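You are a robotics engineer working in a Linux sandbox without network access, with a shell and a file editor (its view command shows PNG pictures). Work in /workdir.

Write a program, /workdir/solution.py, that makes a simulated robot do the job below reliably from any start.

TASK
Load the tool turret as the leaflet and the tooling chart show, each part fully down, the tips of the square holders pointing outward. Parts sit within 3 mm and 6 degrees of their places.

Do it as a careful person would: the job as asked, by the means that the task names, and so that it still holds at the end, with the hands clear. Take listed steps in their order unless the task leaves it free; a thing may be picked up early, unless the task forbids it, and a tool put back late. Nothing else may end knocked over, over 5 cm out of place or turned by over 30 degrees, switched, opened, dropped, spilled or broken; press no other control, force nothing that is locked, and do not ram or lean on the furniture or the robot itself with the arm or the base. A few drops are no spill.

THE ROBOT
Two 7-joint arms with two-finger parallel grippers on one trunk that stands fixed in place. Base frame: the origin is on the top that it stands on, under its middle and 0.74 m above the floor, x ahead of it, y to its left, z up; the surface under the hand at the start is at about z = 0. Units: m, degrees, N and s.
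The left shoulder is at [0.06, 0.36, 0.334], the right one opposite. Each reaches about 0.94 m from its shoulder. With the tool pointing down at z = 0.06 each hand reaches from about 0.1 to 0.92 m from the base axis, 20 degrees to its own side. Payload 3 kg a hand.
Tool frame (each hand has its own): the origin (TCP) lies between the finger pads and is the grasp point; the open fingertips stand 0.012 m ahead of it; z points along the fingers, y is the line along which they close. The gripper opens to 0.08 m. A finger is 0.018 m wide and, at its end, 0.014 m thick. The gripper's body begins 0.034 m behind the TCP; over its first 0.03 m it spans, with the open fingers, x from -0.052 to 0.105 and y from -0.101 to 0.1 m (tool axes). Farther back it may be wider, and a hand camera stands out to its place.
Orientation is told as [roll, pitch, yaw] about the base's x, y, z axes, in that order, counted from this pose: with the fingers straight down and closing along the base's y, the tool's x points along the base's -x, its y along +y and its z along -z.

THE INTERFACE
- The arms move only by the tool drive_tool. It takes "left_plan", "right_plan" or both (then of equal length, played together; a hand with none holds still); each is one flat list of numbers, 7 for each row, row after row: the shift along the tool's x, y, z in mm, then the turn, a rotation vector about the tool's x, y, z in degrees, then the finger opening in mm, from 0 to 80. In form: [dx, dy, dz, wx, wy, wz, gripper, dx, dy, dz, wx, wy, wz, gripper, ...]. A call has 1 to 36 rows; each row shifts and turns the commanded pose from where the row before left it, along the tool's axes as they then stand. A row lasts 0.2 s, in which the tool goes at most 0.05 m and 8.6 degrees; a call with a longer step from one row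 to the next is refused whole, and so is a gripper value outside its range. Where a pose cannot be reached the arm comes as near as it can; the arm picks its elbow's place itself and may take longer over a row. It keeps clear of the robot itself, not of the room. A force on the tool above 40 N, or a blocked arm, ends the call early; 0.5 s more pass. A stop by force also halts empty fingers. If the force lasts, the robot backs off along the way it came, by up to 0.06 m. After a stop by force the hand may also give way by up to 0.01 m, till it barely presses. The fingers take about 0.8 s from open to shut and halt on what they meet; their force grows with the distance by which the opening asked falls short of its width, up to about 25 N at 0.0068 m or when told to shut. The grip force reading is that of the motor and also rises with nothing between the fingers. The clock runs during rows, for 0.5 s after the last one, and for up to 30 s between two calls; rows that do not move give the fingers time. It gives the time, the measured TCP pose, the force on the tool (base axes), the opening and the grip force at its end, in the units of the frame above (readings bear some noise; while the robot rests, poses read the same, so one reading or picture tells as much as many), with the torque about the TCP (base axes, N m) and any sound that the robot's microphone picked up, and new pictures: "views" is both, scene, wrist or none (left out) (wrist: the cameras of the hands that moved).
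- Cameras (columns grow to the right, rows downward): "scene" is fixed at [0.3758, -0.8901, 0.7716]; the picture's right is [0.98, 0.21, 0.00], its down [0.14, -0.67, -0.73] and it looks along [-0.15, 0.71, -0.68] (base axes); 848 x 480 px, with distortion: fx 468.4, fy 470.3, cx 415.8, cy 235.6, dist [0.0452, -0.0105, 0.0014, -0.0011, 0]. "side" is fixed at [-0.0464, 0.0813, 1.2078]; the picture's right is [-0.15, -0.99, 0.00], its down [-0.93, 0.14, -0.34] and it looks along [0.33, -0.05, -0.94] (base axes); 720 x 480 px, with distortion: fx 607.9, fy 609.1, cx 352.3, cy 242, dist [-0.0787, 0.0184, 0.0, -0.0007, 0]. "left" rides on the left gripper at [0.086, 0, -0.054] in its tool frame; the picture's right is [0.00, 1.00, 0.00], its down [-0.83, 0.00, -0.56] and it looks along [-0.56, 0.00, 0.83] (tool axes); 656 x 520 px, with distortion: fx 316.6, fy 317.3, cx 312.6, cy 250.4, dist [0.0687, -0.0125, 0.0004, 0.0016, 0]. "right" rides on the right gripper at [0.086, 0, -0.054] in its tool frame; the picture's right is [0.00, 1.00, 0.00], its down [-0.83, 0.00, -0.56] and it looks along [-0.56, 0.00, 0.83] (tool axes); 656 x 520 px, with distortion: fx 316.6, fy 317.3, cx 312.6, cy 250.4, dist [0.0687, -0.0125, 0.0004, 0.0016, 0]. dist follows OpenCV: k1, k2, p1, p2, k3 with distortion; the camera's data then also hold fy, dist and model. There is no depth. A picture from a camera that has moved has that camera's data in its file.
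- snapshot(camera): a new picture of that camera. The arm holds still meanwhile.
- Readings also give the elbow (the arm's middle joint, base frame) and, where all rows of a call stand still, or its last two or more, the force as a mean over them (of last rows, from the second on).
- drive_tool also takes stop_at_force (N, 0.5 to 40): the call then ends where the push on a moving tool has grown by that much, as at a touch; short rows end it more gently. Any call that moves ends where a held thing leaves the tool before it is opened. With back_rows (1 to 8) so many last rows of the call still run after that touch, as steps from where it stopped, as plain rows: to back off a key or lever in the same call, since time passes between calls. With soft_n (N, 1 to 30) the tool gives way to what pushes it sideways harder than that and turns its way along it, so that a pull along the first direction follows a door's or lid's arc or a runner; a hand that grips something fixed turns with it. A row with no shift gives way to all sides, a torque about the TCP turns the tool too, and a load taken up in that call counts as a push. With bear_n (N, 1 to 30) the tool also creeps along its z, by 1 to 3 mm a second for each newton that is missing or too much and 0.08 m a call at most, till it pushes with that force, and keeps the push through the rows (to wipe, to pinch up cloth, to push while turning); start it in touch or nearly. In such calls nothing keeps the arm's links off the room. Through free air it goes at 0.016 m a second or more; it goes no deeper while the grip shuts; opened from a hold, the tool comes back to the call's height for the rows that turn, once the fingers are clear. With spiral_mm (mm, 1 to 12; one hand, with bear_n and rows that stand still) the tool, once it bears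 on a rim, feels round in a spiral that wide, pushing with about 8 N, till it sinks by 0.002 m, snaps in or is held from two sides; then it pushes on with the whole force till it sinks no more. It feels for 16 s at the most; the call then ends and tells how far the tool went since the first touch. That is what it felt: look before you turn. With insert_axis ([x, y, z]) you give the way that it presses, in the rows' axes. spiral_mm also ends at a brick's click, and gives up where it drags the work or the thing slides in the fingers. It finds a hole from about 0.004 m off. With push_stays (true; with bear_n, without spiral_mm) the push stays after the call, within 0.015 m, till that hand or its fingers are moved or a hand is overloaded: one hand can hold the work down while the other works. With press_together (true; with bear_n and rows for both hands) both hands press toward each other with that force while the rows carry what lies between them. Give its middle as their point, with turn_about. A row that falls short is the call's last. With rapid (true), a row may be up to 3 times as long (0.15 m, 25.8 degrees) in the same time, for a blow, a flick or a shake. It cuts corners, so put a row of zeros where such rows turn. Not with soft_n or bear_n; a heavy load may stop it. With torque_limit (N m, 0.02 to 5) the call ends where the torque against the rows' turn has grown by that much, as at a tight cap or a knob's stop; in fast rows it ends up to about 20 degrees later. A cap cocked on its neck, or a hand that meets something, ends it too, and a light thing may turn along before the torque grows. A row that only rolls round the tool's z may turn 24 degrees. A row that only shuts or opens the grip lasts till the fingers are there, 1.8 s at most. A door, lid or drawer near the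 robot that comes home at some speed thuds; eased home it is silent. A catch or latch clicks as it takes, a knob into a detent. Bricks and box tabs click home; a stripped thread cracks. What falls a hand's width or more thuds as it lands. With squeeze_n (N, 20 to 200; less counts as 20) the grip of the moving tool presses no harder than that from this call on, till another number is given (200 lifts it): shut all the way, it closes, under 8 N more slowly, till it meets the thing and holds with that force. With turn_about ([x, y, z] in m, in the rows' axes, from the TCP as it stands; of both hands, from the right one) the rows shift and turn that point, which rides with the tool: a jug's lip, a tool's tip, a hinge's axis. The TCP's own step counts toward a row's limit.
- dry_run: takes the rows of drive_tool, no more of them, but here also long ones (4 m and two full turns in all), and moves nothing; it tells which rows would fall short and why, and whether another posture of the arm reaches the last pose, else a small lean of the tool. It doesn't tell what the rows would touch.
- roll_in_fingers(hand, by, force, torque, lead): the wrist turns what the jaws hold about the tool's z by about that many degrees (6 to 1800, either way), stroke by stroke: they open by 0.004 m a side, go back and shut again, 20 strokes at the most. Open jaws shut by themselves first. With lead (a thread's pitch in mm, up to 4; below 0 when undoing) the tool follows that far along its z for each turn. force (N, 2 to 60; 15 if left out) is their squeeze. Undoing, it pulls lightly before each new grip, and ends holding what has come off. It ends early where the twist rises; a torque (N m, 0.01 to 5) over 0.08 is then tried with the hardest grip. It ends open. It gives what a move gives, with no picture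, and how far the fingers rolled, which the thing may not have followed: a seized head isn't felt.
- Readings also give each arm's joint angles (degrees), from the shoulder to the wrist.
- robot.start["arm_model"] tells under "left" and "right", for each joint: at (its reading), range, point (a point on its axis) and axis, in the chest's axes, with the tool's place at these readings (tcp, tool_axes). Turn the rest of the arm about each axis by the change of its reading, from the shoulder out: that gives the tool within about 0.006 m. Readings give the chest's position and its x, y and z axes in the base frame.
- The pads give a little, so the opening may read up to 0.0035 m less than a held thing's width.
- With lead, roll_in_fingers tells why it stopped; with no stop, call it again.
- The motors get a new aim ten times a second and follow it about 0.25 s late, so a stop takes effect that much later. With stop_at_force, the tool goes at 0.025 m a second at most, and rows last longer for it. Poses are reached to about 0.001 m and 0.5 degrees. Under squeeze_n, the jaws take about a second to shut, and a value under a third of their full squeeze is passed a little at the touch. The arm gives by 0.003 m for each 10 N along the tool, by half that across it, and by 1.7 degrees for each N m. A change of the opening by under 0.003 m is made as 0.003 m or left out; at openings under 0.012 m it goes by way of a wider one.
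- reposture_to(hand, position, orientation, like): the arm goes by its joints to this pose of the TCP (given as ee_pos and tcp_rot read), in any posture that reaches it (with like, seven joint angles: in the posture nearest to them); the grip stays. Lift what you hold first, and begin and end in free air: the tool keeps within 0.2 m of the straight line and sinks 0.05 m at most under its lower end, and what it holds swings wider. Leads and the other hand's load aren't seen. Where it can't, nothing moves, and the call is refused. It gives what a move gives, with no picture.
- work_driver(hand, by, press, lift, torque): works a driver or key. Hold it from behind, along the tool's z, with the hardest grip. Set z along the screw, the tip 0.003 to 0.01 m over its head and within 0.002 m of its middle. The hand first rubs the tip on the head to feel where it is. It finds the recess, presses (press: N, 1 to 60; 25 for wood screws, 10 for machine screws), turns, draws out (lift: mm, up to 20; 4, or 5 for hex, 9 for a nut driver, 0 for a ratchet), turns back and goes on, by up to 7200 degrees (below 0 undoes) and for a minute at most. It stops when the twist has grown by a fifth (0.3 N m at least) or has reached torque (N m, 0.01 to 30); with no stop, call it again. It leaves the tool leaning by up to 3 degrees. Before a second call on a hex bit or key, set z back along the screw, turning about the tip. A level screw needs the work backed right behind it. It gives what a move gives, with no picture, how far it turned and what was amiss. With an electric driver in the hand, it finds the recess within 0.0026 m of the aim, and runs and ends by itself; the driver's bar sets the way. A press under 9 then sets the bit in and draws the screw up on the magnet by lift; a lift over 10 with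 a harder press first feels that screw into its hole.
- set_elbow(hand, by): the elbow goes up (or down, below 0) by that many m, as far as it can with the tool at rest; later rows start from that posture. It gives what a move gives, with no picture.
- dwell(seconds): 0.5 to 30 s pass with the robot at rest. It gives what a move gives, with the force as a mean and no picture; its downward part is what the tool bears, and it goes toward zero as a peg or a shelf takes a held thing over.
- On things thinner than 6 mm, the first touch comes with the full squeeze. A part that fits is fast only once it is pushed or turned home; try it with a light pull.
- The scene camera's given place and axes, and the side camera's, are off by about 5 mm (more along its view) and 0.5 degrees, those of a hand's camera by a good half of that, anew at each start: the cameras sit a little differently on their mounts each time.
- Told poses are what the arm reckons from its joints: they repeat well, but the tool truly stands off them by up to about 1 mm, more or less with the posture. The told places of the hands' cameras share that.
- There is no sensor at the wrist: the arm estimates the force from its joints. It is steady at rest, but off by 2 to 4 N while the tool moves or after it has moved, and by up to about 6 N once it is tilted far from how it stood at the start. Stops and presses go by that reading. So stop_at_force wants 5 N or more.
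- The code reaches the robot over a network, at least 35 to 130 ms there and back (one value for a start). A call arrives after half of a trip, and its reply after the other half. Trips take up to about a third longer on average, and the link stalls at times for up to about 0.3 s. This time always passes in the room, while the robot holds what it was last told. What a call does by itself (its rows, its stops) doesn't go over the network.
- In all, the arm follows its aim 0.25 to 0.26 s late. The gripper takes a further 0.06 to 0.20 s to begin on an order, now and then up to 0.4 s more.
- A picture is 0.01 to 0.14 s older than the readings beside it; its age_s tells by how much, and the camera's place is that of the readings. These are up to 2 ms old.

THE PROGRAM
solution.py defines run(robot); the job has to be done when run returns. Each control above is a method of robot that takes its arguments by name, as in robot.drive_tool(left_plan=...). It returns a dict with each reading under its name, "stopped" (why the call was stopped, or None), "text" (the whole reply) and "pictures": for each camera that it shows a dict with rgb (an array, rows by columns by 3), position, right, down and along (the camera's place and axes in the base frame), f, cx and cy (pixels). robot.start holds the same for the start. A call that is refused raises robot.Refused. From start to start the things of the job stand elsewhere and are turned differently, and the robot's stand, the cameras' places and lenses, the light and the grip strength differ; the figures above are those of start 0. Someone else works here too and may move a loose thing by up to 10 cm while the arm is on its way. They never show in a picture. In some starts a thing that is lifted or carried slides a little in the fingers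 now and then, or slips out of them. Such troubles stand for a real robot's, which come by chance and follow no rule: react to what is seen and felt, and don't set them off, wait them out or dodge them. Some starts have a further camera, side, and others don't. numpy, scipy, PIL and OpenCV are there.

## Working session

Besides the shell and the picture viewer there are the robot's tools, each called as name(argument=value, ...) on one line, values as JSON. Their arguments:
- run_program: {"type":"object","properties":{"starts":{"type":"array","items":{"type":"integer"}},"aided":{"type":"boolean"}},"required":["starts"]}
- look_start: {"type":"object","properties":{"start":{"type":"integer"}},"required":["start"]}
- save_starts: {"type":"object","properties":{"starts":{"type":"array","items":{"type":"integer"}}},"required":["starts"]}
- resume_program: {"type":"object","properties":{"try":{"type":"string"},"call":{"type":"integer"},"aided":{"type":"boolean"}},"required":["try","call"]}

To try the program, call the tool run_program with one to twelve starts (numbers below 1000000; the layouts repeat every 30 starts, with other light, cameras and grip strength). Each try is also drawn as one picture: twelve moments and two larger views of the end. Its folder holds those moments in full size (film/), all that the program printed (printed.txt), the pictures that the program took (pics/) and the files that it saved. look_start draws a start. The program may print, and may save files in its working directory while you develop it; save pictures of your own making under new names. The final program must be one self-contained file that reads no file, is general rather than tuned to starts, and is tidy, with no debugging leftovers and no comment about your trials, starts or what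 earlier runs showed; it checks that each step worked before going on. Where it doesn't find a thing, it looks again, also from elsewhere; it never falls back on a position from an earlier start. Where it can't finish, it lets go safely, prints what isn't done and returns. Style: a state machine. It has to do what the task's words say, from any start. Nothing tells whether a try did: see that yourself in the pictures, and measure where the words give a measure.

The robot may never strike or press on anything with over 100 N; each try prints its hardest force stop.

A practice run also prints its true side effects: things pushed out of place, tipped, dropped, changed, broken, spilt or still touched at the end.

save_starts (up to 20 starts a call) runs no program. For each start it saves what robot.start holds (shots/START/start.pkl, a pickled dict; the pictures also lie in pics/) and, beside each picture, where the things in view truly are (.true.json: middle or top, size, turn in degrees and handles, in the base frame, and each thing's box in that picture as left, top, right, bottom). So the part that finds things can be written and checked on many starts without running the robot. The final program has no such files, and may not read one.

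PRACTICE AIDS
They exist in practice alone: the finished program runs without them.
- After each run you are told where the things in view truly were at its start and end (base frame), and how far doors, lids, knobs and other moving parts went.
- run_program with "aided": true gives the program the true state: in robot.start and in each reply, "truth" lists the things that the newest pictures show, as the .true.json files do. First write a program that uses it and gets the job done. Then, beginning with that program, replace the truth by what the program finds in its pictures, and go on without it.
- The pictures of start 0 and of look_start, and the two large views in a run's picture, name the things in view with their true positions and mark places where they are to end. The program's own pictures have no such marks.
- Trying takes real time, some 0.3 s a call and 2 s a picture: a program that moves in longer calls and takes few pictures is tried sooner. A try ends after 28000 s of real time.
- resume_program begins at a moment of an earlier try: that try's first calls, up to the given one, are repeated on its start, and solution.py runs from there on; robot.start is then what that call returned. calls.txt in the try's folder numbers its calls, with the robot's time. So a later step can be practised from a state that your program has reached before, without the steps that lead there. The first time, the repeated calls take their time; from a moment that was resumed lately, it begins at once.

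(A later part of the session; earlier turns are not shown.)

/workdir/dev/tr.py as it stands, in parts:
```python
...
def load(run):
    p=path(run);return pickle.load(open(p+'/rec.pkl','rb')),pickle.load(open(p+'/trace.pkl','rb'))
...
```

run_program(starts=[270,271,272,273,274,275,276,277,278,279], aided=false)

```text
start 270: the program ran to its end; ended at 694 s after 418 calls; force stops 0; side effects: none; picture: runs/040_start270/film.png
truly, at the start (base frame, m): round tool holder middle [0.475, 0.374, 0.034], turned 93.0 degrees; round tool holder middle [0.187, 0.09, 0.034], turned -27.0 degrees; round tool holder middle [0.339, -0.485, 0.034], turned -4.0 degrees; round tool holder middle [0.463, -0.157, 0.034], turned -68.0 degrees; square tool holder middle [0.155, 0.21, 0.033], turned -62.0 degrees; square tool holder middle [0.295, -0.329, 0.033], turned -10.0 degrees; blanking stopper middle [0.386, 0.254, 0.022], turned 129.0 degrees; blanking stopper middle [0.122, -0.16, 0.022], turned -76.0 degrees; reducing sleeve middle [0.419, 0.176, 0.019], turned 107.0 degrees; reducing sleeve middle [0.067, -0.235, 0.019], turned -113.0 degrees; twist drill middle [0.279, 0.426, 0.062], turned -74.0 degrees; reamer middle [0.315, -0.4, 0.049], turned -90.0 degrees; boring bar middle [0.332, 0.441, 0.05], turned -74.0 degrees; stock stop middle [0.217, -0.474, 0.034], turned 35.0 degrees; leaflet middle [0.609, 0.12, 0.133], turned -84.0 degrees; tool stand middle [0.279, 0.426, 0.016], turned -74.0 degrees
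truly, at the end (base frame, m): round tool holder middle [0.28, -0.061, 0.058], turned -7.0 degrees; round tool holder middle [0.426, 0.0, 0.058], turned 172.0 degrees; round tool holder middle [0.34, 0.086, 0.058], turned 134.0 degrees; round tool holder middle [0.401, -0.061, 0.058], turned -15.0 degrees; square tool holder middle [0.409, 0.07, 0.057], turned 45.0 degrees; square tool holder middle [0.242, 0.0, 0.057], turned 180.0 degrees; blanking stopper middle [0.34, -0.086, 0.058], turned 35.0 degrees; blanking stopper middle [0.279, 0.061, 0.058], turned -131.0 degrees; reducing sleeve middle [0.28, -0.061, 0.085], turned 64.0 degrees; reducing sleeve middle [0.426, 0.0, 0.085], turned -170.0 degrees; twist drill middle [0.28, -0.061, 0.122], turned -130.0 degrees; reamer middle [0.425, 0.0, 0.109], turned -104.0 degrees; boring bar middle [0.401, -0.061, 0.11], turned -71.0 degrees; stock stop middle [0.34, 0.086, 0.098], turned 140.0 degrees
The turret is loaded.

start 271: the program ran to its end; ended at 717 s after 434 calls; force stops 0; side effects: none; picture: runs/040_start271/film.png
truly, at the start (base frame, m): round tool holder middle [0.438, 0.209, 0.034], turned -131.0 degrees; round tool holder middle [0.189, 0.139, 0.034], turned 35.0 degrees; round tool holder middle [0.273, -0.136, 0.034], turned 54.0 degrees; round tool holder middle [0.474, -0.102, 0.034], turned -155.0 degrees; square tool holder middle [0.192, 0.262, 0.033], turned -68.0 degrees; square tool holder middle [0.132, -0.05, 0.033], turned -26.0 degrees; blanking stopper middle [0.343, 0.49, 0.022], turned -117.0 degrees; blanking stopper middle [0.163, 0.026, 0.022], turned 116.0 degrees; reducing sleeve middle [0.272, 0.174, 0.019], turned -74.0 degrees;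 reducing sleeve middle [0.109, -0.181, 0.019], turned -173.0 degrees; twist drill middle [0.281, 0.407, 0.062], turned -92.0 degrees; reamer middle [0.303, -0.412, 0.049], turned -92.0 degrees; boring bar middle [0.336, 0.405, 0.05], turned -92.0 degrees; stock stop middle [0.478, -0.17, 0.034], turned 8.0 degrees; leaflet middle [0.637, 0.027, 0.133], turned -84.0 degrees; tool stand middle [0.281, 0.407, 0.016], turned -92.0 degrees
truly, at the end (base frame, m): round tool holder middle [0.401, -0.061, 0.058], turned -131.0 degrees; round tool holder middle [0.426, 0.0, 0.058], turned -51.0 degrees; round tool holder middle [0.34, 0.086, 0.058], turned 80.0 degrees; round tool holder middle [0.279, -0.061, 0.058], turned -68.0 degrees; square tool holder middle [0.241, 0.0, 0.057], turned 180.0 degrees; square tool holder middle [0.409, 0.069, 0.057], turned 45.0 degrees; blanking stopper middle [0.279, 0.061, 0.058], turned -22.0 degrees; blanking stopper middle [0.34, -0.086, 0.058], turned -163.0 degrees; reducing sleeve middle [0.279, -0.061, 0.085], turned -120.0 degrees; reducing sleeve middle [0.426, 0.0, 0.085], turned -114.0 degrees; twist drill middle [0.279, -0.061, 0.122], turned 1.0 degrees; reamer middle [0.426, 0.0, 0.109], turned -122.0 degrees; boring bar middle [0.4, -0.061, 0.11], turned -50.0 degrees; stock stop middle [0.34, 0.086, 0.098], turned 88.0 degrees
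carry: the left arm was stopped (stopped (left hand): the held thing left the tool; the commanded pose is now the measured one)
The turret is loaded.

start 272: the program ran to its end; ended at 848 s after 479 calls; force stops 0; side effects: none; picture: runs/040_start272/film.png
truly, at the start (base frame, m): round tool holder middle [0.467, 0.169, 0.034], turned -80.0 degrees; round tool holder middle [0.225, -0.036, 0.034], turned -98.0 degrees; round tool holder middle [0.241, -0.349, 0.034], turned -98.0 degrees; round tool holder middle [0.437, -0.378, 0.034], turned 69.0 degrees; square tool holder middle [0.182, -0.21, 0.033], turned -7.0 degrees; square tool holder middle [0.129, -0.489, 0.033], turned 80.0 degrees; blanking stopper middle [0.431, 0.101, 0.022], turned -39.0 degrees; blanking stopper middle [0.41, -0.45, 0.022], turned -103.0 degrees; reducing sleeve middle [0.408, 0.16, 0.019], turned 163.0 degrees; reducing sleeve middle [0.169, -0.583, 0.019], turned 143.0 degrees; twist drill middle [0.273, 0.207, 0.062], turned -92.0 degrees; reamer middle [0.318, -0.622, 0.049], turned -102.0 degrees; boring bar middle [0.328, 0.205, 0.05], turned -92.0 degrees; stock stop middle [0.33, -0.368, 0.034], turned 111.0 degrees; leaflet middle [0.595, -0.124, 0.133], turned -90.0 degrees; tooling chart middle [0.632, -0.599, 0.133], turned -90.0 degrees
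truly, at the end (base frame, m): round tool holder middle [0.28, -0.261, 0.058], turned -151.0 degrees; round tool holder middle [0.426, -0.2, 0.058], turned -155.0 degrees; round tool holder middle [0.34, -0.114, 0.058], turned 140.0 degrees; round tool holder middle [0.401, -0.261, 0.058], turned 59.0 degrees; square tool holder middle [0.242, -0.2, 0.057], turned 180.0 degrees; square tool holder middle [0.409, -0.13, 0.057], turned 45.0 degrees; blanking stopper middle [0.34, -0.286, 0.058], turned 21.0 degrees; blanking stopper middle [0.279, -0.139, 0.058], turned 61.0 degrees; reducing sleeve middle [0.28, -0.261, 0.085], turned 14.0 degrees; reducing sleeve middle [0.426, -0.2, 0.085], turned 158.0 degrees; twist drill middle [0.28, -0.26, 0.122], turned -40.0 degrees; reamer middle [0.425, -0.2, 0.109], turned -16.0 degrees; boring bar middle [0.401, -0.261, 0.11], turned -47.0 degrees; stock stop middle [0.34, -0.114, 0.098], turned -138.0 degrees; tool stand middle [0.318, -0.622, 0.016], turned -102.0 degrees
The turret is loaded.

start 273: the program ran to its end; ended at 909 s after 492 calls; force stops 0; side effects: none; picture: runs/040_start273/film.png
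truly, at the start (base frame, m): round tool holder middle [0.111, 0.163, 0.034], turned 104.0 degrees; round tool holder middle [0.163, 0.063, 0.034], turned -106.0 degrees; round tool holder middle [0.13, -0.452, 0.034], turned 92.0 degrees; round tool holder middle [0.457, -0.545, 0.034], turned 59.0 degrees; square tool holder middle [0.542, 0.189, 0.033], turned -134.0 degrees; square tool holder middle [0.174, -0.168, 0.033], turned 155.0 degrees; blanking stopper middle [0.206, 0.072, 0.022], turned -26.0 degrees; blanking stopper middle [0.421, -0.413, 0.022], turned 102.0 degrees; reducing sleeve middle [0.454, 0.198, 0.019], turned -85.0 degrees; reducing sleeve middle [0.407, -0.252, 0.019], turned 110.0 degrees; twist drill middle [0.368, 0.321, 0.062], turned -94.0 degrees; reamer middle [0.334, -0.51, 0.049], turned -90.0 degrees; boring bar middle [0.423, 0.317, 0.05], turned -94.0 degrees; stock stop middle [0.166, -0.27, 0.014], turned -48.0 degrees; tooling chart middle [0.628, -0.552, 0.133], turned -78.0 degrees; leaflet middle [0.622, -0.08, 0.133], turned -93.0 degrees
truly, at the end (base frame, m): round tool holder middle [0.279, -0.161, 0.058], turned 180.0 degrees; round tool holder middle [0.4, -0.161, 0.058], turned -173.0 degrees; round tool holder middle [0.34, -0.014, 0.058], turned -101.0 degrees; round tool holder middle [0.426, -0.1, 0.058], turned -161.0 degrees; square tool holder middle [0.242, -0.1, 0.057], turned 180.0 degrees; square tool holder middle [0.409, -0.031, 0.057], turned 45.0 degrees; blanking stopper middle [0.279, -0.039, 0.058], turned 95.0 degrees; blanking stopper middle [0.34, -0.186, 0.058], turned 147.0 degrees; reducing sleeve middle [0.426, -0.1, 0.085], turned -61.0 degrees; reducing sleeve middle [0.279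, -0.16, 0.085], turned 171.0 degrees; twist drill middle [0.279, -0.16, 0.122], turned -51.0 degrees; reamer middle [0.427, -0.099, 0.109], turned -49.0 degrees; boring bar middle [0.4, -0.161, 0.11], turned -75.0 degrees; stock stop middle [0.34, -0.014, 0.098], turned -71.0 degrees
The turret is loaded.

start 274: the program ran to its end; ended at 805 s after 477 calls; force stops 0; side effects: none; picture: runs/040_start274/film.png
truly, at the start (base frame, m): round tool holder middle [0.194, 0.14, 0.034], turned -76.0 degrees; round tool holder middle [0.556, 0.282, 0.034], turned -115.0 degrees; round tool holder middle [0.12, -0.217, 0.034], turned 74.0 degrees; round tool holder middle [0.205, -0.066, 0.034], turned -19.0 degrees; square tool holder middle [0.242, 0.47, 0.033], turned -67.0 degrees; square tool holder middle [0.13, -0.073, 0.033], turned 173.0 degrees; blanking stopper middle [0.438, 0.391, 0.022], turned 75.0 degrees; blanking stopper middle [0.288, -0.492, 0.022], turned 87.0 degrees; reducing sleeve middle [0.213, 0.382, 0.02], turned -18.0 degrees; reducing sleeve middle [0.388, -0.483, 0.019], turned 135.0 degrees; twist drill middle [0.307, 0.39, 0.062], turned -90.0 degrees; reamer middle [0.325, -0.398, 0.049], turned -89.0 degrees; boring bar middle [0.362, 0.39, 0.05], turned -90.0 degrees; stock stop middle [0.237, -0.129, 0.034], turned -174.0 degrees; leaflet middle [0.625, 0.003, 0.133], turned -91.0 degrees; tool stand middle [0.307, 0.39, 0.016], turned -90.0 degrees
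truly, at the end (base frame, m): round tool holder middle [0.401, -0.061, 0.058], turned -43.0 degrees; round tool holder middle [0.279, -0.061, 0.058], turned 143.0 degrees; round tool holder middle [0.426, 0.0, 0.058], turned 15.0 degrees; round tool holder middle [0.34, 0.086, 0.058], turned 65.0 degrees; square tool holder middle [0.409, 0.069, 0.057], turned 45.0 degrees; square tool holder middle [0.242, 0.0, 0.057], turned -180.0 degrees; blanking stopper middle [0.34, -0.086, 0.058], turned 20.0 degrees; blanking stopper middle [0.279, 0.061, 0.058], turned -91.0 degrees; reducing sleeve middle [0.029, 0.397, 0.013], turned -109.0 degrees; reducing sleeve middle [0.279, -0.061, 0.085], turned 180.0 degrees; twist drill middle [0.307, 0.391, 0.062], turned -90.0 degrees; reamer middle [0.325, -0.398, 0.049], turned -89.0 degrees; boring bar middle [0.362, 0.39, 0.05], turned -90.0 degrees; stock stop middle [0.237, -0.129, 0.034], turned -174.0 degrees
grip: a square holder is not where it was
grip: the fingers did not close on the sleeve
Not done: sleeve in station 5, stock stop in station 7, boring bar in station 4, reamer in station 5, twist drill in station 2

start 275: the program ran to its end; ended at 647 s after 386 calls; force stops 0; side effects: none; picture: runs/040_start275/film.png
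truly, at the start (base frame, m): round tool holder middle [0.135, 0.598, 0.034], turned -51.0 degrees; round tool holder middle [0.129, 0.045, 0.034], turned 176.0 degrees; round tool holder middle [0.395, -0.178, 0.034], turned -53.0 degrees; round tool holder middle [0.432, -0.072, 0.034], turned -13.0 degrees; square tool holder middle [0.105, 0.177, 0.033], turned -69.0 degrees; square tool holder middle [0.193, -0.035, 0.033], turned -81.0 degrees; blanking stopper middle [0.3, 0.26, 0.022], turned -90.0 degrees; blanking stopper middle [0.132, -0.199, 0.022], turned -148.0 degrees; reducing sleeve middle [0.399, 0.472, 0.019], turned -3.0 degrees; reducing sleeve middle [0.116, -0.064, 0.019], turned 85.0 degrees; twist drill middle [0.264, 0.5, 0.062], turned -102.0 degrees; reamer middle [0.37, -0.317, 0.049], turned -107.0 degrees; boring bar middle [0.318, 0.488, 0.05], turned -102.0 degrees; stock stop middle [0.08, -0.134, 0.034], turned -49.0 degrees; leaflet middle [0.59, 0.209, 0.133], turned -97.0 degrees; tool stand middle [0.264, 0.5, 0.016], turned -102.0 degrees
truly, at the end (base frame, m): round tool holder middle [0.29, 0.186, 0.058], turned -129.0 degrees; round tool holder middle [0.376, 0.1, 0.058], turned -173.0 degrees; round tool holder middle [0.35, 0.039, 0.058], turned 30.0 degrees; round tool holder middle [0.229, 0.039, 0.058], turned -49.0 degrees; square tool holder middle [0.191, 0.1, 0.057], turned 180.0 degrees; square tool holder middle [0.36, 0.17, 0.057], turned 45.0 degrees; blanking stopper middle [0.29, 0.014, 0.058], turned 93.0 degrees; blanking stopper middle [0.229, 0.161, 0.058], turned 137.0 degrees; reducing sleeve middle [0.229, 0.039, 0.085], turned -60.0 degrees; reducing sleeve middle [0.376, 0.1, 0.085], turned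 67.0 degrees; twist drill middle [0.229, 0.039, 0.122], turned 127.0 degrees; reamer middle [0.376, 0.1, 0.109], turned 155.0 degrees; boring bar middle [0.35, 0.039, 0.11], turned -121.0 degrees; stock stop middle [0.29, 0.186, 0.098], turned -46.0 degrees
The turret is loaded.

start 276: the program ran to its end; ended at 710 s after 440 calls; force stops 0; side effects: none; picture: runs/040_start276/film.png
truly, at the start (base frame, m): round tool holder middle [0.2, 0.269, 0.034], turned 20.0 degrees; round tool holder middle [0.453, 0.464, 0.034], turned 83.0 degrees; round tool holder middle [0.452, -0.014, 0.034], turned -118.0 degrees; round tool holder middle [0.107, 0.187, 0.034], turned -156.0 degrees; square tool holder middle [0.1, 0.539, 0.033], turned 65.0 degrees; square tool holder middle [0.075, 0.103, 0.033], turned 58.0 degrees; blanking stopper middle [0.452, 0.314, 0.022], turned -162.0 degrees; blanking stopper middle [0.438, -0.119, 0.022], turned 135.0 degrees; reducing sleeve middle [0.469, 0.581, 0.019], turned 29.0 degrees; reducing sleeve middle [0.191, -0.051, 0.019], turned -145.0 degrees; twist drill middle [0.313, 0.63, 0.062], turned -87.0 degrees; reamer middle [0.319, -0.19, 0.049], turned -90.0 degrees; boring bar middle [0.368, 0.633, 0.05], turned -87.0 degrees; stock stop middle [0.328, -0.283, 0.034], turned 57.0 degrees; holder stand middle [0.295, 0.475, 0.019], turned -90.0 degrees; tooling chart middle [0.61, -0.147, 0.133], turned -94.0 degrees
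truly, at the end (base frame, m): round tool holder middle [0.426, 0.2, 0.058], turned -63.0 degrees; round tool holder middle [0.279, 0.139, 0.058], turned -1.0 degrees; round tool holder middle [0.401, 0.14, 0.058], turned -18.0 degrees; round tool holder middle [0.34, 0.286, 0.058], turned 161.0 degrees; square tool holder middle [0.409, 0.269, 0.057], turned 45.0 degrees; square tool holder middle [0.242, 0.2, 0.057], turned 180.0 degrees; blanking stopper middle [0.34, 0.114, 0.058], turned 78.0 degrees; blanking stopper middle [0.279, 0.261, 0.058], turned -135.0 degrees; reducing sleeve middle [0.425, 0.2, 0.085], turned 172.0 degrees; reducing sleeve middle [0.279, 0.139, 0.085], turned 152.0 degrees; twist drill middle [0.279, 0.139, 0.122], turned -152.0 degrees; reamer middle [0.425, 0.2, 0.109], turned 61.0 degrees; boring bar middle [0.401, 0.14, 0.11], turned -141.0 degrees; stock stop middle [0.339, 0.286, 0.098], turned -95.0 degrees; tool stand middle [0.313, 0.63, 0.016], turned -87.0 degrees
lift: the sleeve slipped out
The turret is loaded.

start 277: the program ran to its end; ended at 691 s after 429 calls; force stops 0; side effects: none; picture: runs/040_start277/film.png
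truly, at the start (base frame, m): round tool holder middle [0.379, 0.157, 0.034], turned 105.0 degrees; round tool holder middle [0.171, 0.248, 0.034], turned 0.0 degrees; round tool holder middle [0.476, -0.304, 0.034], turned 25.0 degrees; round tool holder middle [0.196, -0.149, 0.034], turned -144.0 degrees; square tool holder middle [0.277, 0.142, 0.033], turned -25.0 degrees; square tool holder middle [0.184, -0.248, 0.033], turned 31.0 degrees; blanking stopper middle [0.163, 0.054, 0.022], turned 173.0 degrees; blanking stopper middle [0.432, -0.276, 0.016], turned 122.0 degrees; reducing sleeve middle [0.502, 0.197, 0.019], turned -45.0 degrees; reducing sleeve middle [0.21, -0.03, 0.019], turned 37.0 degrees; twist drill middle [0.279, 0.405, 0.062], turned -84.0 degrees; reamer middle [0.4, -0.428, 0.049], turned -62.0 degrees; boring bar middle [0.334, 0.411, 0.05], turned -84.0 degrees; stock stop middle [0.206, -0.341, 0.034], turned 105.0 degrees; leaflet middle [0.657, 0.01, 0.133], turned -87.0 degrees; holder stand middle [0.295, 0.275, 0.019], turned -90.0 degrees
truly, at the end (base frame, m): round tool holder middle [0.401, -0.061, 0.058], turned 104.0 degrees; round tool holder middle [0.426, 0.0, 0.058], turned 40.0 degrees; round tool holder middle [0.279, -0.061, 0.058], turned 62.0 degrees; round tool holder middle [0.34, 0.086, 0.058], turned -148.0 degrees; square tool holder middle [0.409, 0.07, 0.057], turned 45.0 degrees; square tool holder middle [0.242, 0.0, 0.057], turned 180.0 degrees; blanking stopper middle [0.34, -0.086, 0.058], turned -86.0 degrees; blanking stopper middle [0.279, 0.061, 0.058], turned 146.0 degrees; reducing sleeve middle [0.279, -0.061, 0.085], turned -135.0 degrees; reducing sleeve middle [0.425, 0.0, 0.085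], turned -18.0 degrees; twist drill middle [0.279, -0.061, 0.122], turned 19.0 degrees; reamer middle [0.425, 0.0, 0.109], turned -4.0 degrees; boring bar middle [0.401, -0.061, 0.11], turned -43.0 degrees; stock stop middle [0.34, 0.086, 0.098], turned 45.0 degrees
grip: a sleeve is not where it was
The turret is loaded.

start 278: the program ran to its end; ended at 598 s after 383 calls; force stops 0; side effects: none; picture: runs/040_start278/film.png
truly, at the start (base frame, m): round tool holder middle [0.113, 0.144, 0.034], turned -175.0 degrees; round tool holder middle [0.194, -0.088, 0.034], turned 104.0 degrees; round tool holder middle [0.409, -0.174, 0.034], turned -77.0 degrees; round tool holder middle [0.175, -0.181, 0.034], turned 35.0 degrees; square tool holder middle [0.433, 0.139, 0.033], turned 162.0 degrees; square tool holder middle [0.26, -0.129, 0.033], turned -69.0 degrees; blanking stopper middle [0.207, 0.144, 0.022], turned 36.0 degrees; blanking stopper middle [0.315, -0.473, 0.022], turned -159.0 degrees; reducing sleeve middle [0.492, 0.418, 0.019], turned 30.0 degrees; reducing sleeve middle [0.482, -0.328, 0.019], turned -50.0 degrees; twist drill middle [0.357, 0.418, 0.062], turned -94.0 degrees; reamer middle [0.343, -0.403, 0.049], turned -92.0 degrees; boring bar middle [0.411, 0.415, 0.05], turned -94.0 degrees; stock stop middle [0.471, -0.512, 0.034], turned -140.0 degrees; leaflet middle [0.628, 0.027, 0.133], turned -98.0 degrees; holder stand middle [0.295, 0.275, 0.019], turned -90.0 degrees
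truly, at the end (base frame, m): round tool holder middle [0.401, -0.061, 0.058], turned 38.0 degrees; round tool holder middle [0.34, 0.086, 0.058], turned 148.0 degrees; round tool holder middle [0.279, -0.061, 0.058], turned -132.0 degrees; round tool holder middle [0.426, 0.0, 0.058], turned 111.0 degrees; square tool holder middle [0.242, 0.0, 0.057], turned -180.0 degrees; square tool holder middle [0.41, 0.069, 0.057], turned 45.0 degrees; blanking stopper middle [0.28, 0.061, 0.058], turned 32.0 degrees; blanking stopper middle [0.34, -0.086, 0.058], turned -5.0 degrees; reducing sleeve middle [0.425, 0.0, 0.085], turned -69.0 degrees; reducing sleeve middle [0.28, -0.061, 0.085], turned -18.0 degrees; twist drill middle [0.28, -0.061, 0.122], turned -89.0 degrees; reamer middle [0.425, 0.0, 0.109], turned -122.0 degrees; boring bar middle [0.4, -0.061, 0.11], turned -105.0 degrees; stock stop middle [0.34, 0.086, 0.098], turned -63.0 degrees
The turret is loaded.

start 279: the program ran to its end; ended at 843 s after 511 calls; force stops 0; side effects: none; picture: runs/040_start279/film.png
truly, at the start (base frame, m): round tool holder middle [0.228, 0.18, 0.034], turned -80.0 degrees; round tool holder middle [0.104, 0.187, 0.034], turned -173.0 degrees; round tool holder middle [0.396, -0.16, 0.034], turned -21.0 degrees; round tool holder middle [0.441, -0.236, 0.034], turned 25.0 degrees; square tool holder middle [0.426, 0.234, 0.033], turned -52.0 degrees; square tool holder middle [0.125, -0.123, 0.033], turned -131.0 degrees; blanking stopper middle [0.21, 0.066, 0.022], turned -24.0 degrees; blanking stopper middle [0.467, -0.117, 0.022], turned 41.0 degrees; reducing sleeve middle [0.194, 0.386, 0.019], turned -42.0 degrees; reducing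 sleeve middle [0.486, -0.359, 0.019], turned -10.0 degrees; twist drill middle [0.409, 0.422, 0.062], turned -121.0 degrees; reamer middle [0.32, -0.403, 0.049], turned -75.0 degrees; boring bar middle [0.457, 0.394, 0.05], turned -121.0 degrees; stock stop middle [0.224, -0.156, 0.034], turned -29.0 degrees; tooling chart middle [0.639, -0.345, 0.133], turned -90.0 degrees; leaflet middle [0.617, 0.102, 0.133], turned -86.0 degrees
truly, at the end (base frame, m): round tool holder middle [0.34, 0.086, 0.058], turned -99.0 degrees; round tool holder middle [0.426, 0.0, 0.058], turned -127.0 degrees; round tool holder middle [0.279, -0.061, 0.058], turned -71.0 degrees; round tool holder middle [0.401, -0.061, 0.058], turned 96.0 degrees; square tool holder middle [0.241, 0.0, 0.057], turned 180.0 degrees; square tool holder middle [0.409, 0.069, 0.057], turned 45.0 degrees; blanking stopper middle [0.279, 0.061, 0.058], turned -18.0 degrees; blanking stopper middle [0.34, -0.086, 0.058], turned -62.0 degrees; reducing sleeve middle [0.426, 0.0, 0.085], turned 15.0 degrees; reducing sleeve middle [0.279, -0.06, 0.085], turned 32.0 degrees; twist drill middle [0.279, -0.06, 0.122], turned -167.0 degrees; reamer middle [0.426, 0.0, 0.109], turned -107.0 degrees; boring bar middle [0.401, -0.061, 0.11], turned 164.0 degrees; stock stop middle [0.34, 0.086, 0.098], turned 180.0 degrees
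survey: the turret or a board is not to be seen
grip: the right hand does not reach
The turret is loaded.
```

```bash
cd /workdir; cat runs/040_start274/printed.txt; grep -n "" runs/040_start274/calls.txt | cut -c1-220 | sed -n 255,345p; cat dev/spot.py
```

```text
grip: a square holder is not where it was
grip: the fingers did not close on the sleeve
Not done: sleeve in station 5, stock stop in station 7, boring bar in station 4, reamer in station 5, twist drill in station 2
255:255 455.1 s snapshot
256:256 456.8 s drive_tool
257:257 458.4 s drive_tool
258:258 458.4 s snapshot
259:259 460.5 s reposture_to
260:260 462.4 s reposture_to
261:261 462.4 s snapshot
262:262 464.3 s drive_tool
263:263 466.2 s drive_tool
264:264 466.3 s snapshot
265:265 468.1 s drive_tool
266:266 472.6 s drive_tool
267:267 473.6 s drive_tool
268:268 475.1 s drive_tool
269:269 475.2 s snapshot
270:270 482.8 s reposture_to
271:271 485.2 s reposture_to
272:272 486.2 s drive_tool
273:273 488.2 s reposture_to
274:274 488.2 s snapshot
275:275 489.2 s drive_tool
276:276 492.8 s drive_tool
277:277 492.8 s snapshot
278:278 494.0 s drive_tool
279:279 495.5 s drive_tool
280:280 495.6 s snapshot
281:281 498.1 s reposture_to
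282:282 498.1 s snapshot
283:283 499.1 s drive_tool
284:284 501.2 s drive_tool
285:285 501.3 s snapshot
286:286 502.3 s drive_tool
287:287 506.0 s drive_tool
288:288 507.4 s drive_tool
289:289 509.0 s drive_tool
290:290 509.0 s snapshot
291:291 512.2 s drive_tool
292:292 513.9 s reposture_to
293:293 515.0 s reposture_to
294:294 516.2 s reposture_to
295:295 517.4 s reposture_to
296:296 519.5 s reposture_to
297:297 520.9 s reposture_to
298:298 522.1 s reposture_to
299:299 523.2 s reposture_to
300:300 526.8 s drive_tool
301:301 534.1 s drive_tool
302:302 549.9 s reposture_to
303:303 552.5 s reposture_to
304:304 555.3 s reposture_to
305:305 557.3 s reposture_to
306:306 557.4 s snapshot
307:307 560.2 s reposture_to
308:308 560.2 s snapshot
309:309 562.5 s reposture_to
310:310 562.5 s snapshot
311:311 564.5 s reposture_to
312:312 564.5 s snapshot
313:313 567.1 s reposture_to
314:314 567.2 s snapshot
315:315 569.4 s reposture_to
316:316 569.5 s snapshot
317:317 571.9 s reposture_to
318:318 571.9 s snapshot
319:319 575.0 s reposture_to
320:320 575.1 s snapshot
321:321 576.8 s reposture_to
322:322 578.9 s reposture_to
323:323 580.9 s reposture_to
324:324 580.9 s snapshot
325:325 583.1 s reposture_to
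326:326 583.1 s snapshot
327:327 584.9 s reposture_to
328:328 585.0 s snapshot
329:329 587.3 s reposture_to
330:330 587.4 s snapshot
331:331 589.7 s reposture_to
332:332 589.8 s snapshot
333:333 593.2 s reposture_to
334:334 593.3 s snapshot
335:335 594.9 s reposture_to
336:336 595.0 s snapshot
337:337 596.5 s reposture_to
338:338 596.5 s snapshot
339:339 605.5 s drive_tool
340:340 607.4 s reposture_to
341:341 610.5 s reposture_to
342:342 612.5 s reposture_to
343:343 613.8 s reposture_to
344:344 614.9 s reposture_to
345:345 616.7 s reposture_to
"""crops of a place in a run's hand pictures: spot.py RUN x y z [from to]"""
import sys,glob,json,cv2,numpy as np
d=glob.glob('/workdir/runs/'+sys.argv[1])[0];P=np.array(list(map(float,sys.argv[2:5])));lo,hi=map(int,sys.argv[5:7]) if len(sys.argv)>5 else (0,9999)
ims=[]
for f in sorted(glob.glob(d+'/pics/*.json')):
    n=int(f.split('/')[-1][:3])
    if not lo<=n<=hi or not('left' in f or 'right' in f): continue
    j=json.load(open(f))
    if 'position' not in j: continue
    v=P-j['position'];z=v@j['along']
    if z<0.05: continue
    u,w=j['cx']+j['f']*(v@j['right'])/z,j['cy']+j['f']*(v@j['down'])/z
    if not(20<u<636 and 20<w<500): continue
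    im=cv2.imread(f[:-5]+'.png');r=int(j['f']*0.07/z);im=cv2.copyMakeBorder(im,r,r,r,r,0)
    c=cv2.resize(im[int(w):int(w)+2*r,int(u):int(u)+2*r],(220,220),interpolation=cv2.INTER_CUBIC)
    cv2.putText(c,f'{n} {np.linalg.norm(v):.2f}',(3,16),0,0.5,(0,255,255),1);ims.append(c)
ims=ims[:30]
while len(ims)%6: ims.append(ims[0]*0)
cv2.imwrite('/workdir/view/a.png',np.vstack([np.hstack(ims[i:i+6]) for i in range(0,len(ims),6)]))
```

View /workdir/runs/040_start274/film.png

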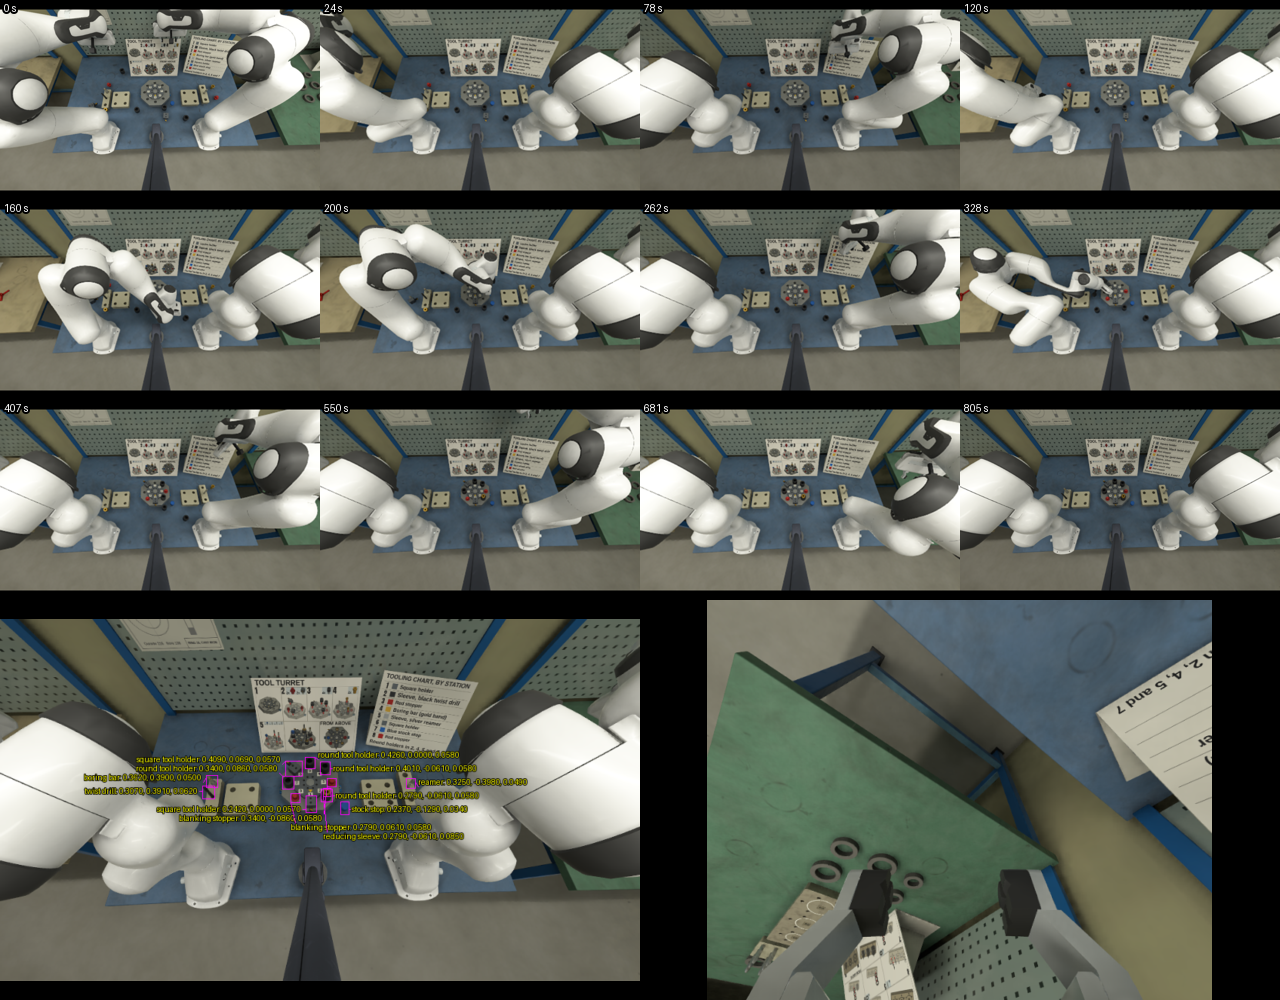

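```bash
cd /workdir; python dev/spot.py 040_start274 0.213 0.382 0.019; ls runs/040_start274/; ls runs/040_start274/pics | wc -l
```

```text
calls.txt
film
film.png
pics
printed.txt
solution.py
312
```

View /workdir/view/a.png

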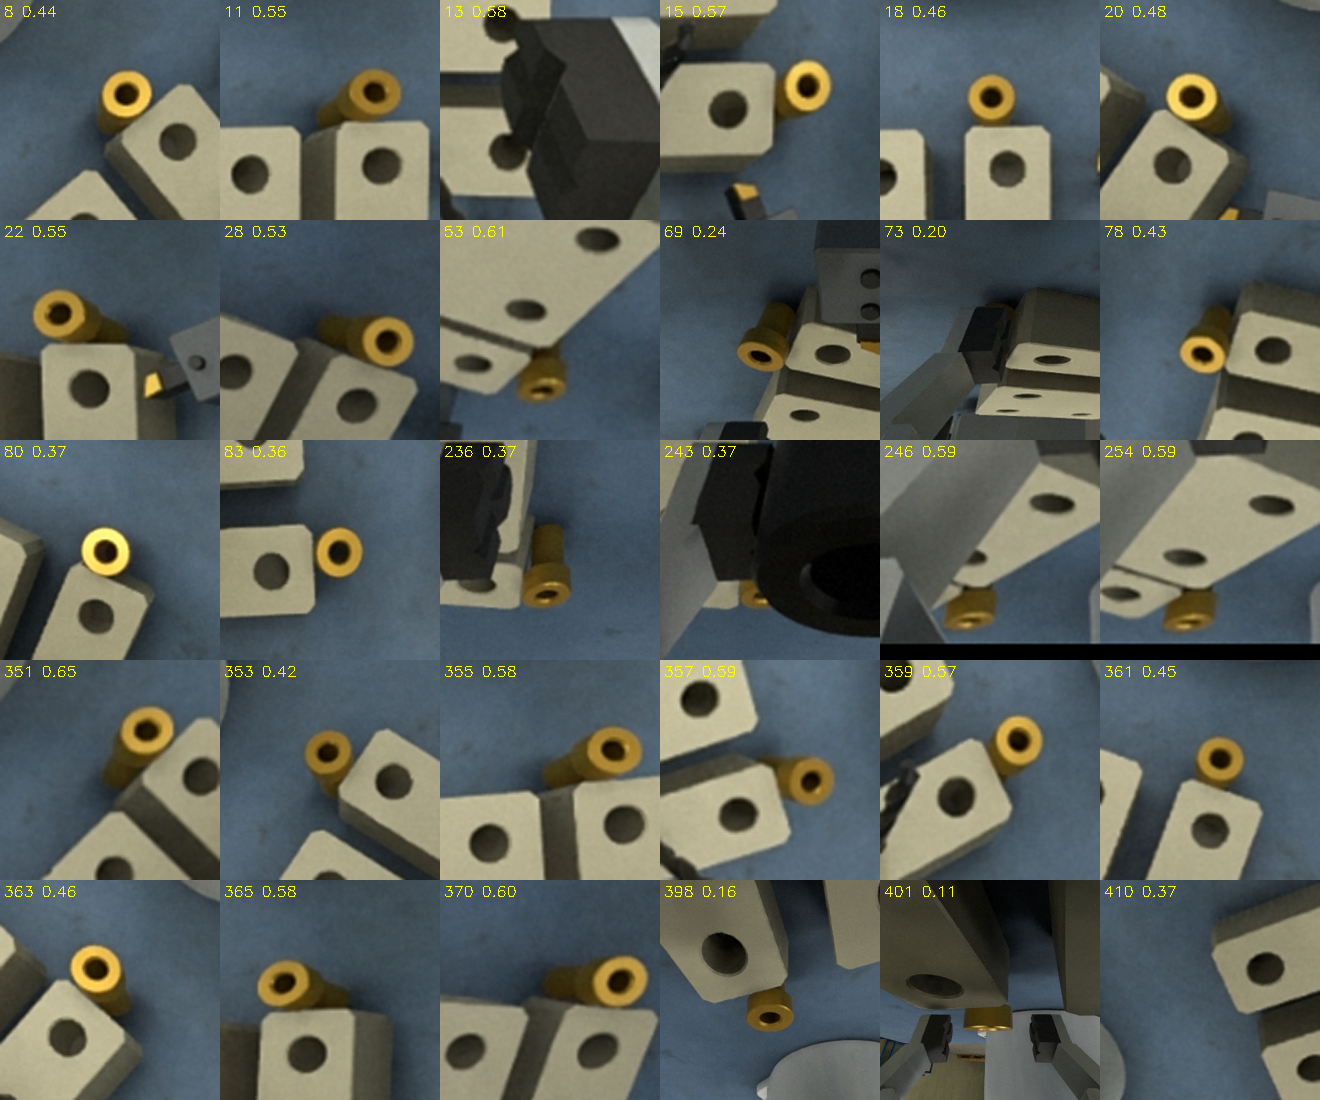

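```bash
cd /workdir; sed -n 366,415p runs/040_start274/calls.txt | tr '\n' ';'; ls runs/040_start274/pics | sed -n '/^39/p;/^40/p;/^41/p' | tr '\n' ' '; python - <<'E'
import cv2,glob,json,numpy as np
d='/workdir/runs/040_start274/pics/'
fs=[f for f in sorted(glob.glob(d+'*.png')) if 390<=int(f.split('/')[-1][:3])<=414]
ims=[]
for f in fs[:6]:
    im=cv2.imread(f);im=cv2.resize(im,(656,520));cv2.putText(im,f.split('/')[-1],(5,20),0,0.6,(0,255,255),2);ims.append(im)
    j=json.load(open(f[:-4]+'.json'));print(f.split('/')[-1],{k:np.round(j[k],3).tolist() for k in('position','right','down','along') if k in j})
while len(ims)%3: ims.append(ims[0]*0)
cv2.imwrite('/workdir/view/a.png',np.vstack([np.hstack(ims[i:i+3]) for i in range(0,len(ims),3)]))
E
```

```text
366 651.7 s snapshot;367 653.7 s reposture_to;368 653.7 s snapshot;369 656.8 s reposture_to;370 656.8 s snapshot;371 659.7 s reposture_to;372 659.8 s snapshot;373 661.4 s reposture_to;374 661.4 s snapshot;375 663.2 s reposture_to;376 663.2 s snapshot;377 665.1 s reposture_to;378 667.5 s reposture_to;379 669.3 s reposture_to;380 669.4 s snapshot;381 671.0 s reposture_to;382 671.1 s snapshot;383 674.0 s reposture_to;384 674.0 s snapshot;385 675.9 s reposture_to;386 676.0 s snapshot;387 678.5 s reposture_to;388 678.5 s snapshot;389 680.8 s reposture_to;390 680.8 s snapshot;391 683.1 s reposture_to;392 683.1 s snapshot;393 694.0 s reposture_to;394 696.1 s reposture_to;395 698.2 s reposture_to;396 698.3 s snapshot;397 700.5 s reposture_to;398 700.5 s snapshot;399 702.1 s reposture_to;400 702.2 s snapshot;401 704.1 s reposture_to;402 704.1 s snapshot;403 706.3 s reposture_to;404 706.4 s snapshot;405 708.0 s reposture_to;406 708.0 s snapshot;407 710.1 s reposture_to;408 710.2 s snapshot;409 712.1 s reposture_to;410 712.1 s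 snapshot;411 714.2 s reposture_to;412 716.1 s reposture_to;413 718.8 s reposture_to;414 718.8 s snapshot;415 721.4 s reposture_to;398_right.json 398_right.png 401_right.json 401_right.png 410_left.json 410_left.png 414_left.json 414_left.png 416_left.json 416_left.png 418_left.json 418_left.png 398_right.png {'position': [0.31, 0.34, 0.141], 'right': [-0.372, -0.925, -0.074], 'down': [-0.549, 0.154, 0.821], 'along': [-0.749, 0.346, -0.566]}
401_right.png {'position': [0.31, 0.344, 0.065], 'right': [-0.322, -0.944, -0.072], 'down': [-0.553, 0.126, 0.824], 'along': [-0.768, 0.305, -0.563]}
410_left.png {'position': [0.287, 0.561, 0.33], 'right': [0.925, -0.379, -0.006], 'down': [-0.319, -0.786, 0.529], 'along': [-0.205, -0.488, -0.848]}
414_left.png {'position': [0.164, -0.056, 0.408], 'right': [0.165, 0.986, 0.002], 'down': [0.967, -0.162, 0.199], 'along': [0.197, -0.031, -0.98]}
```

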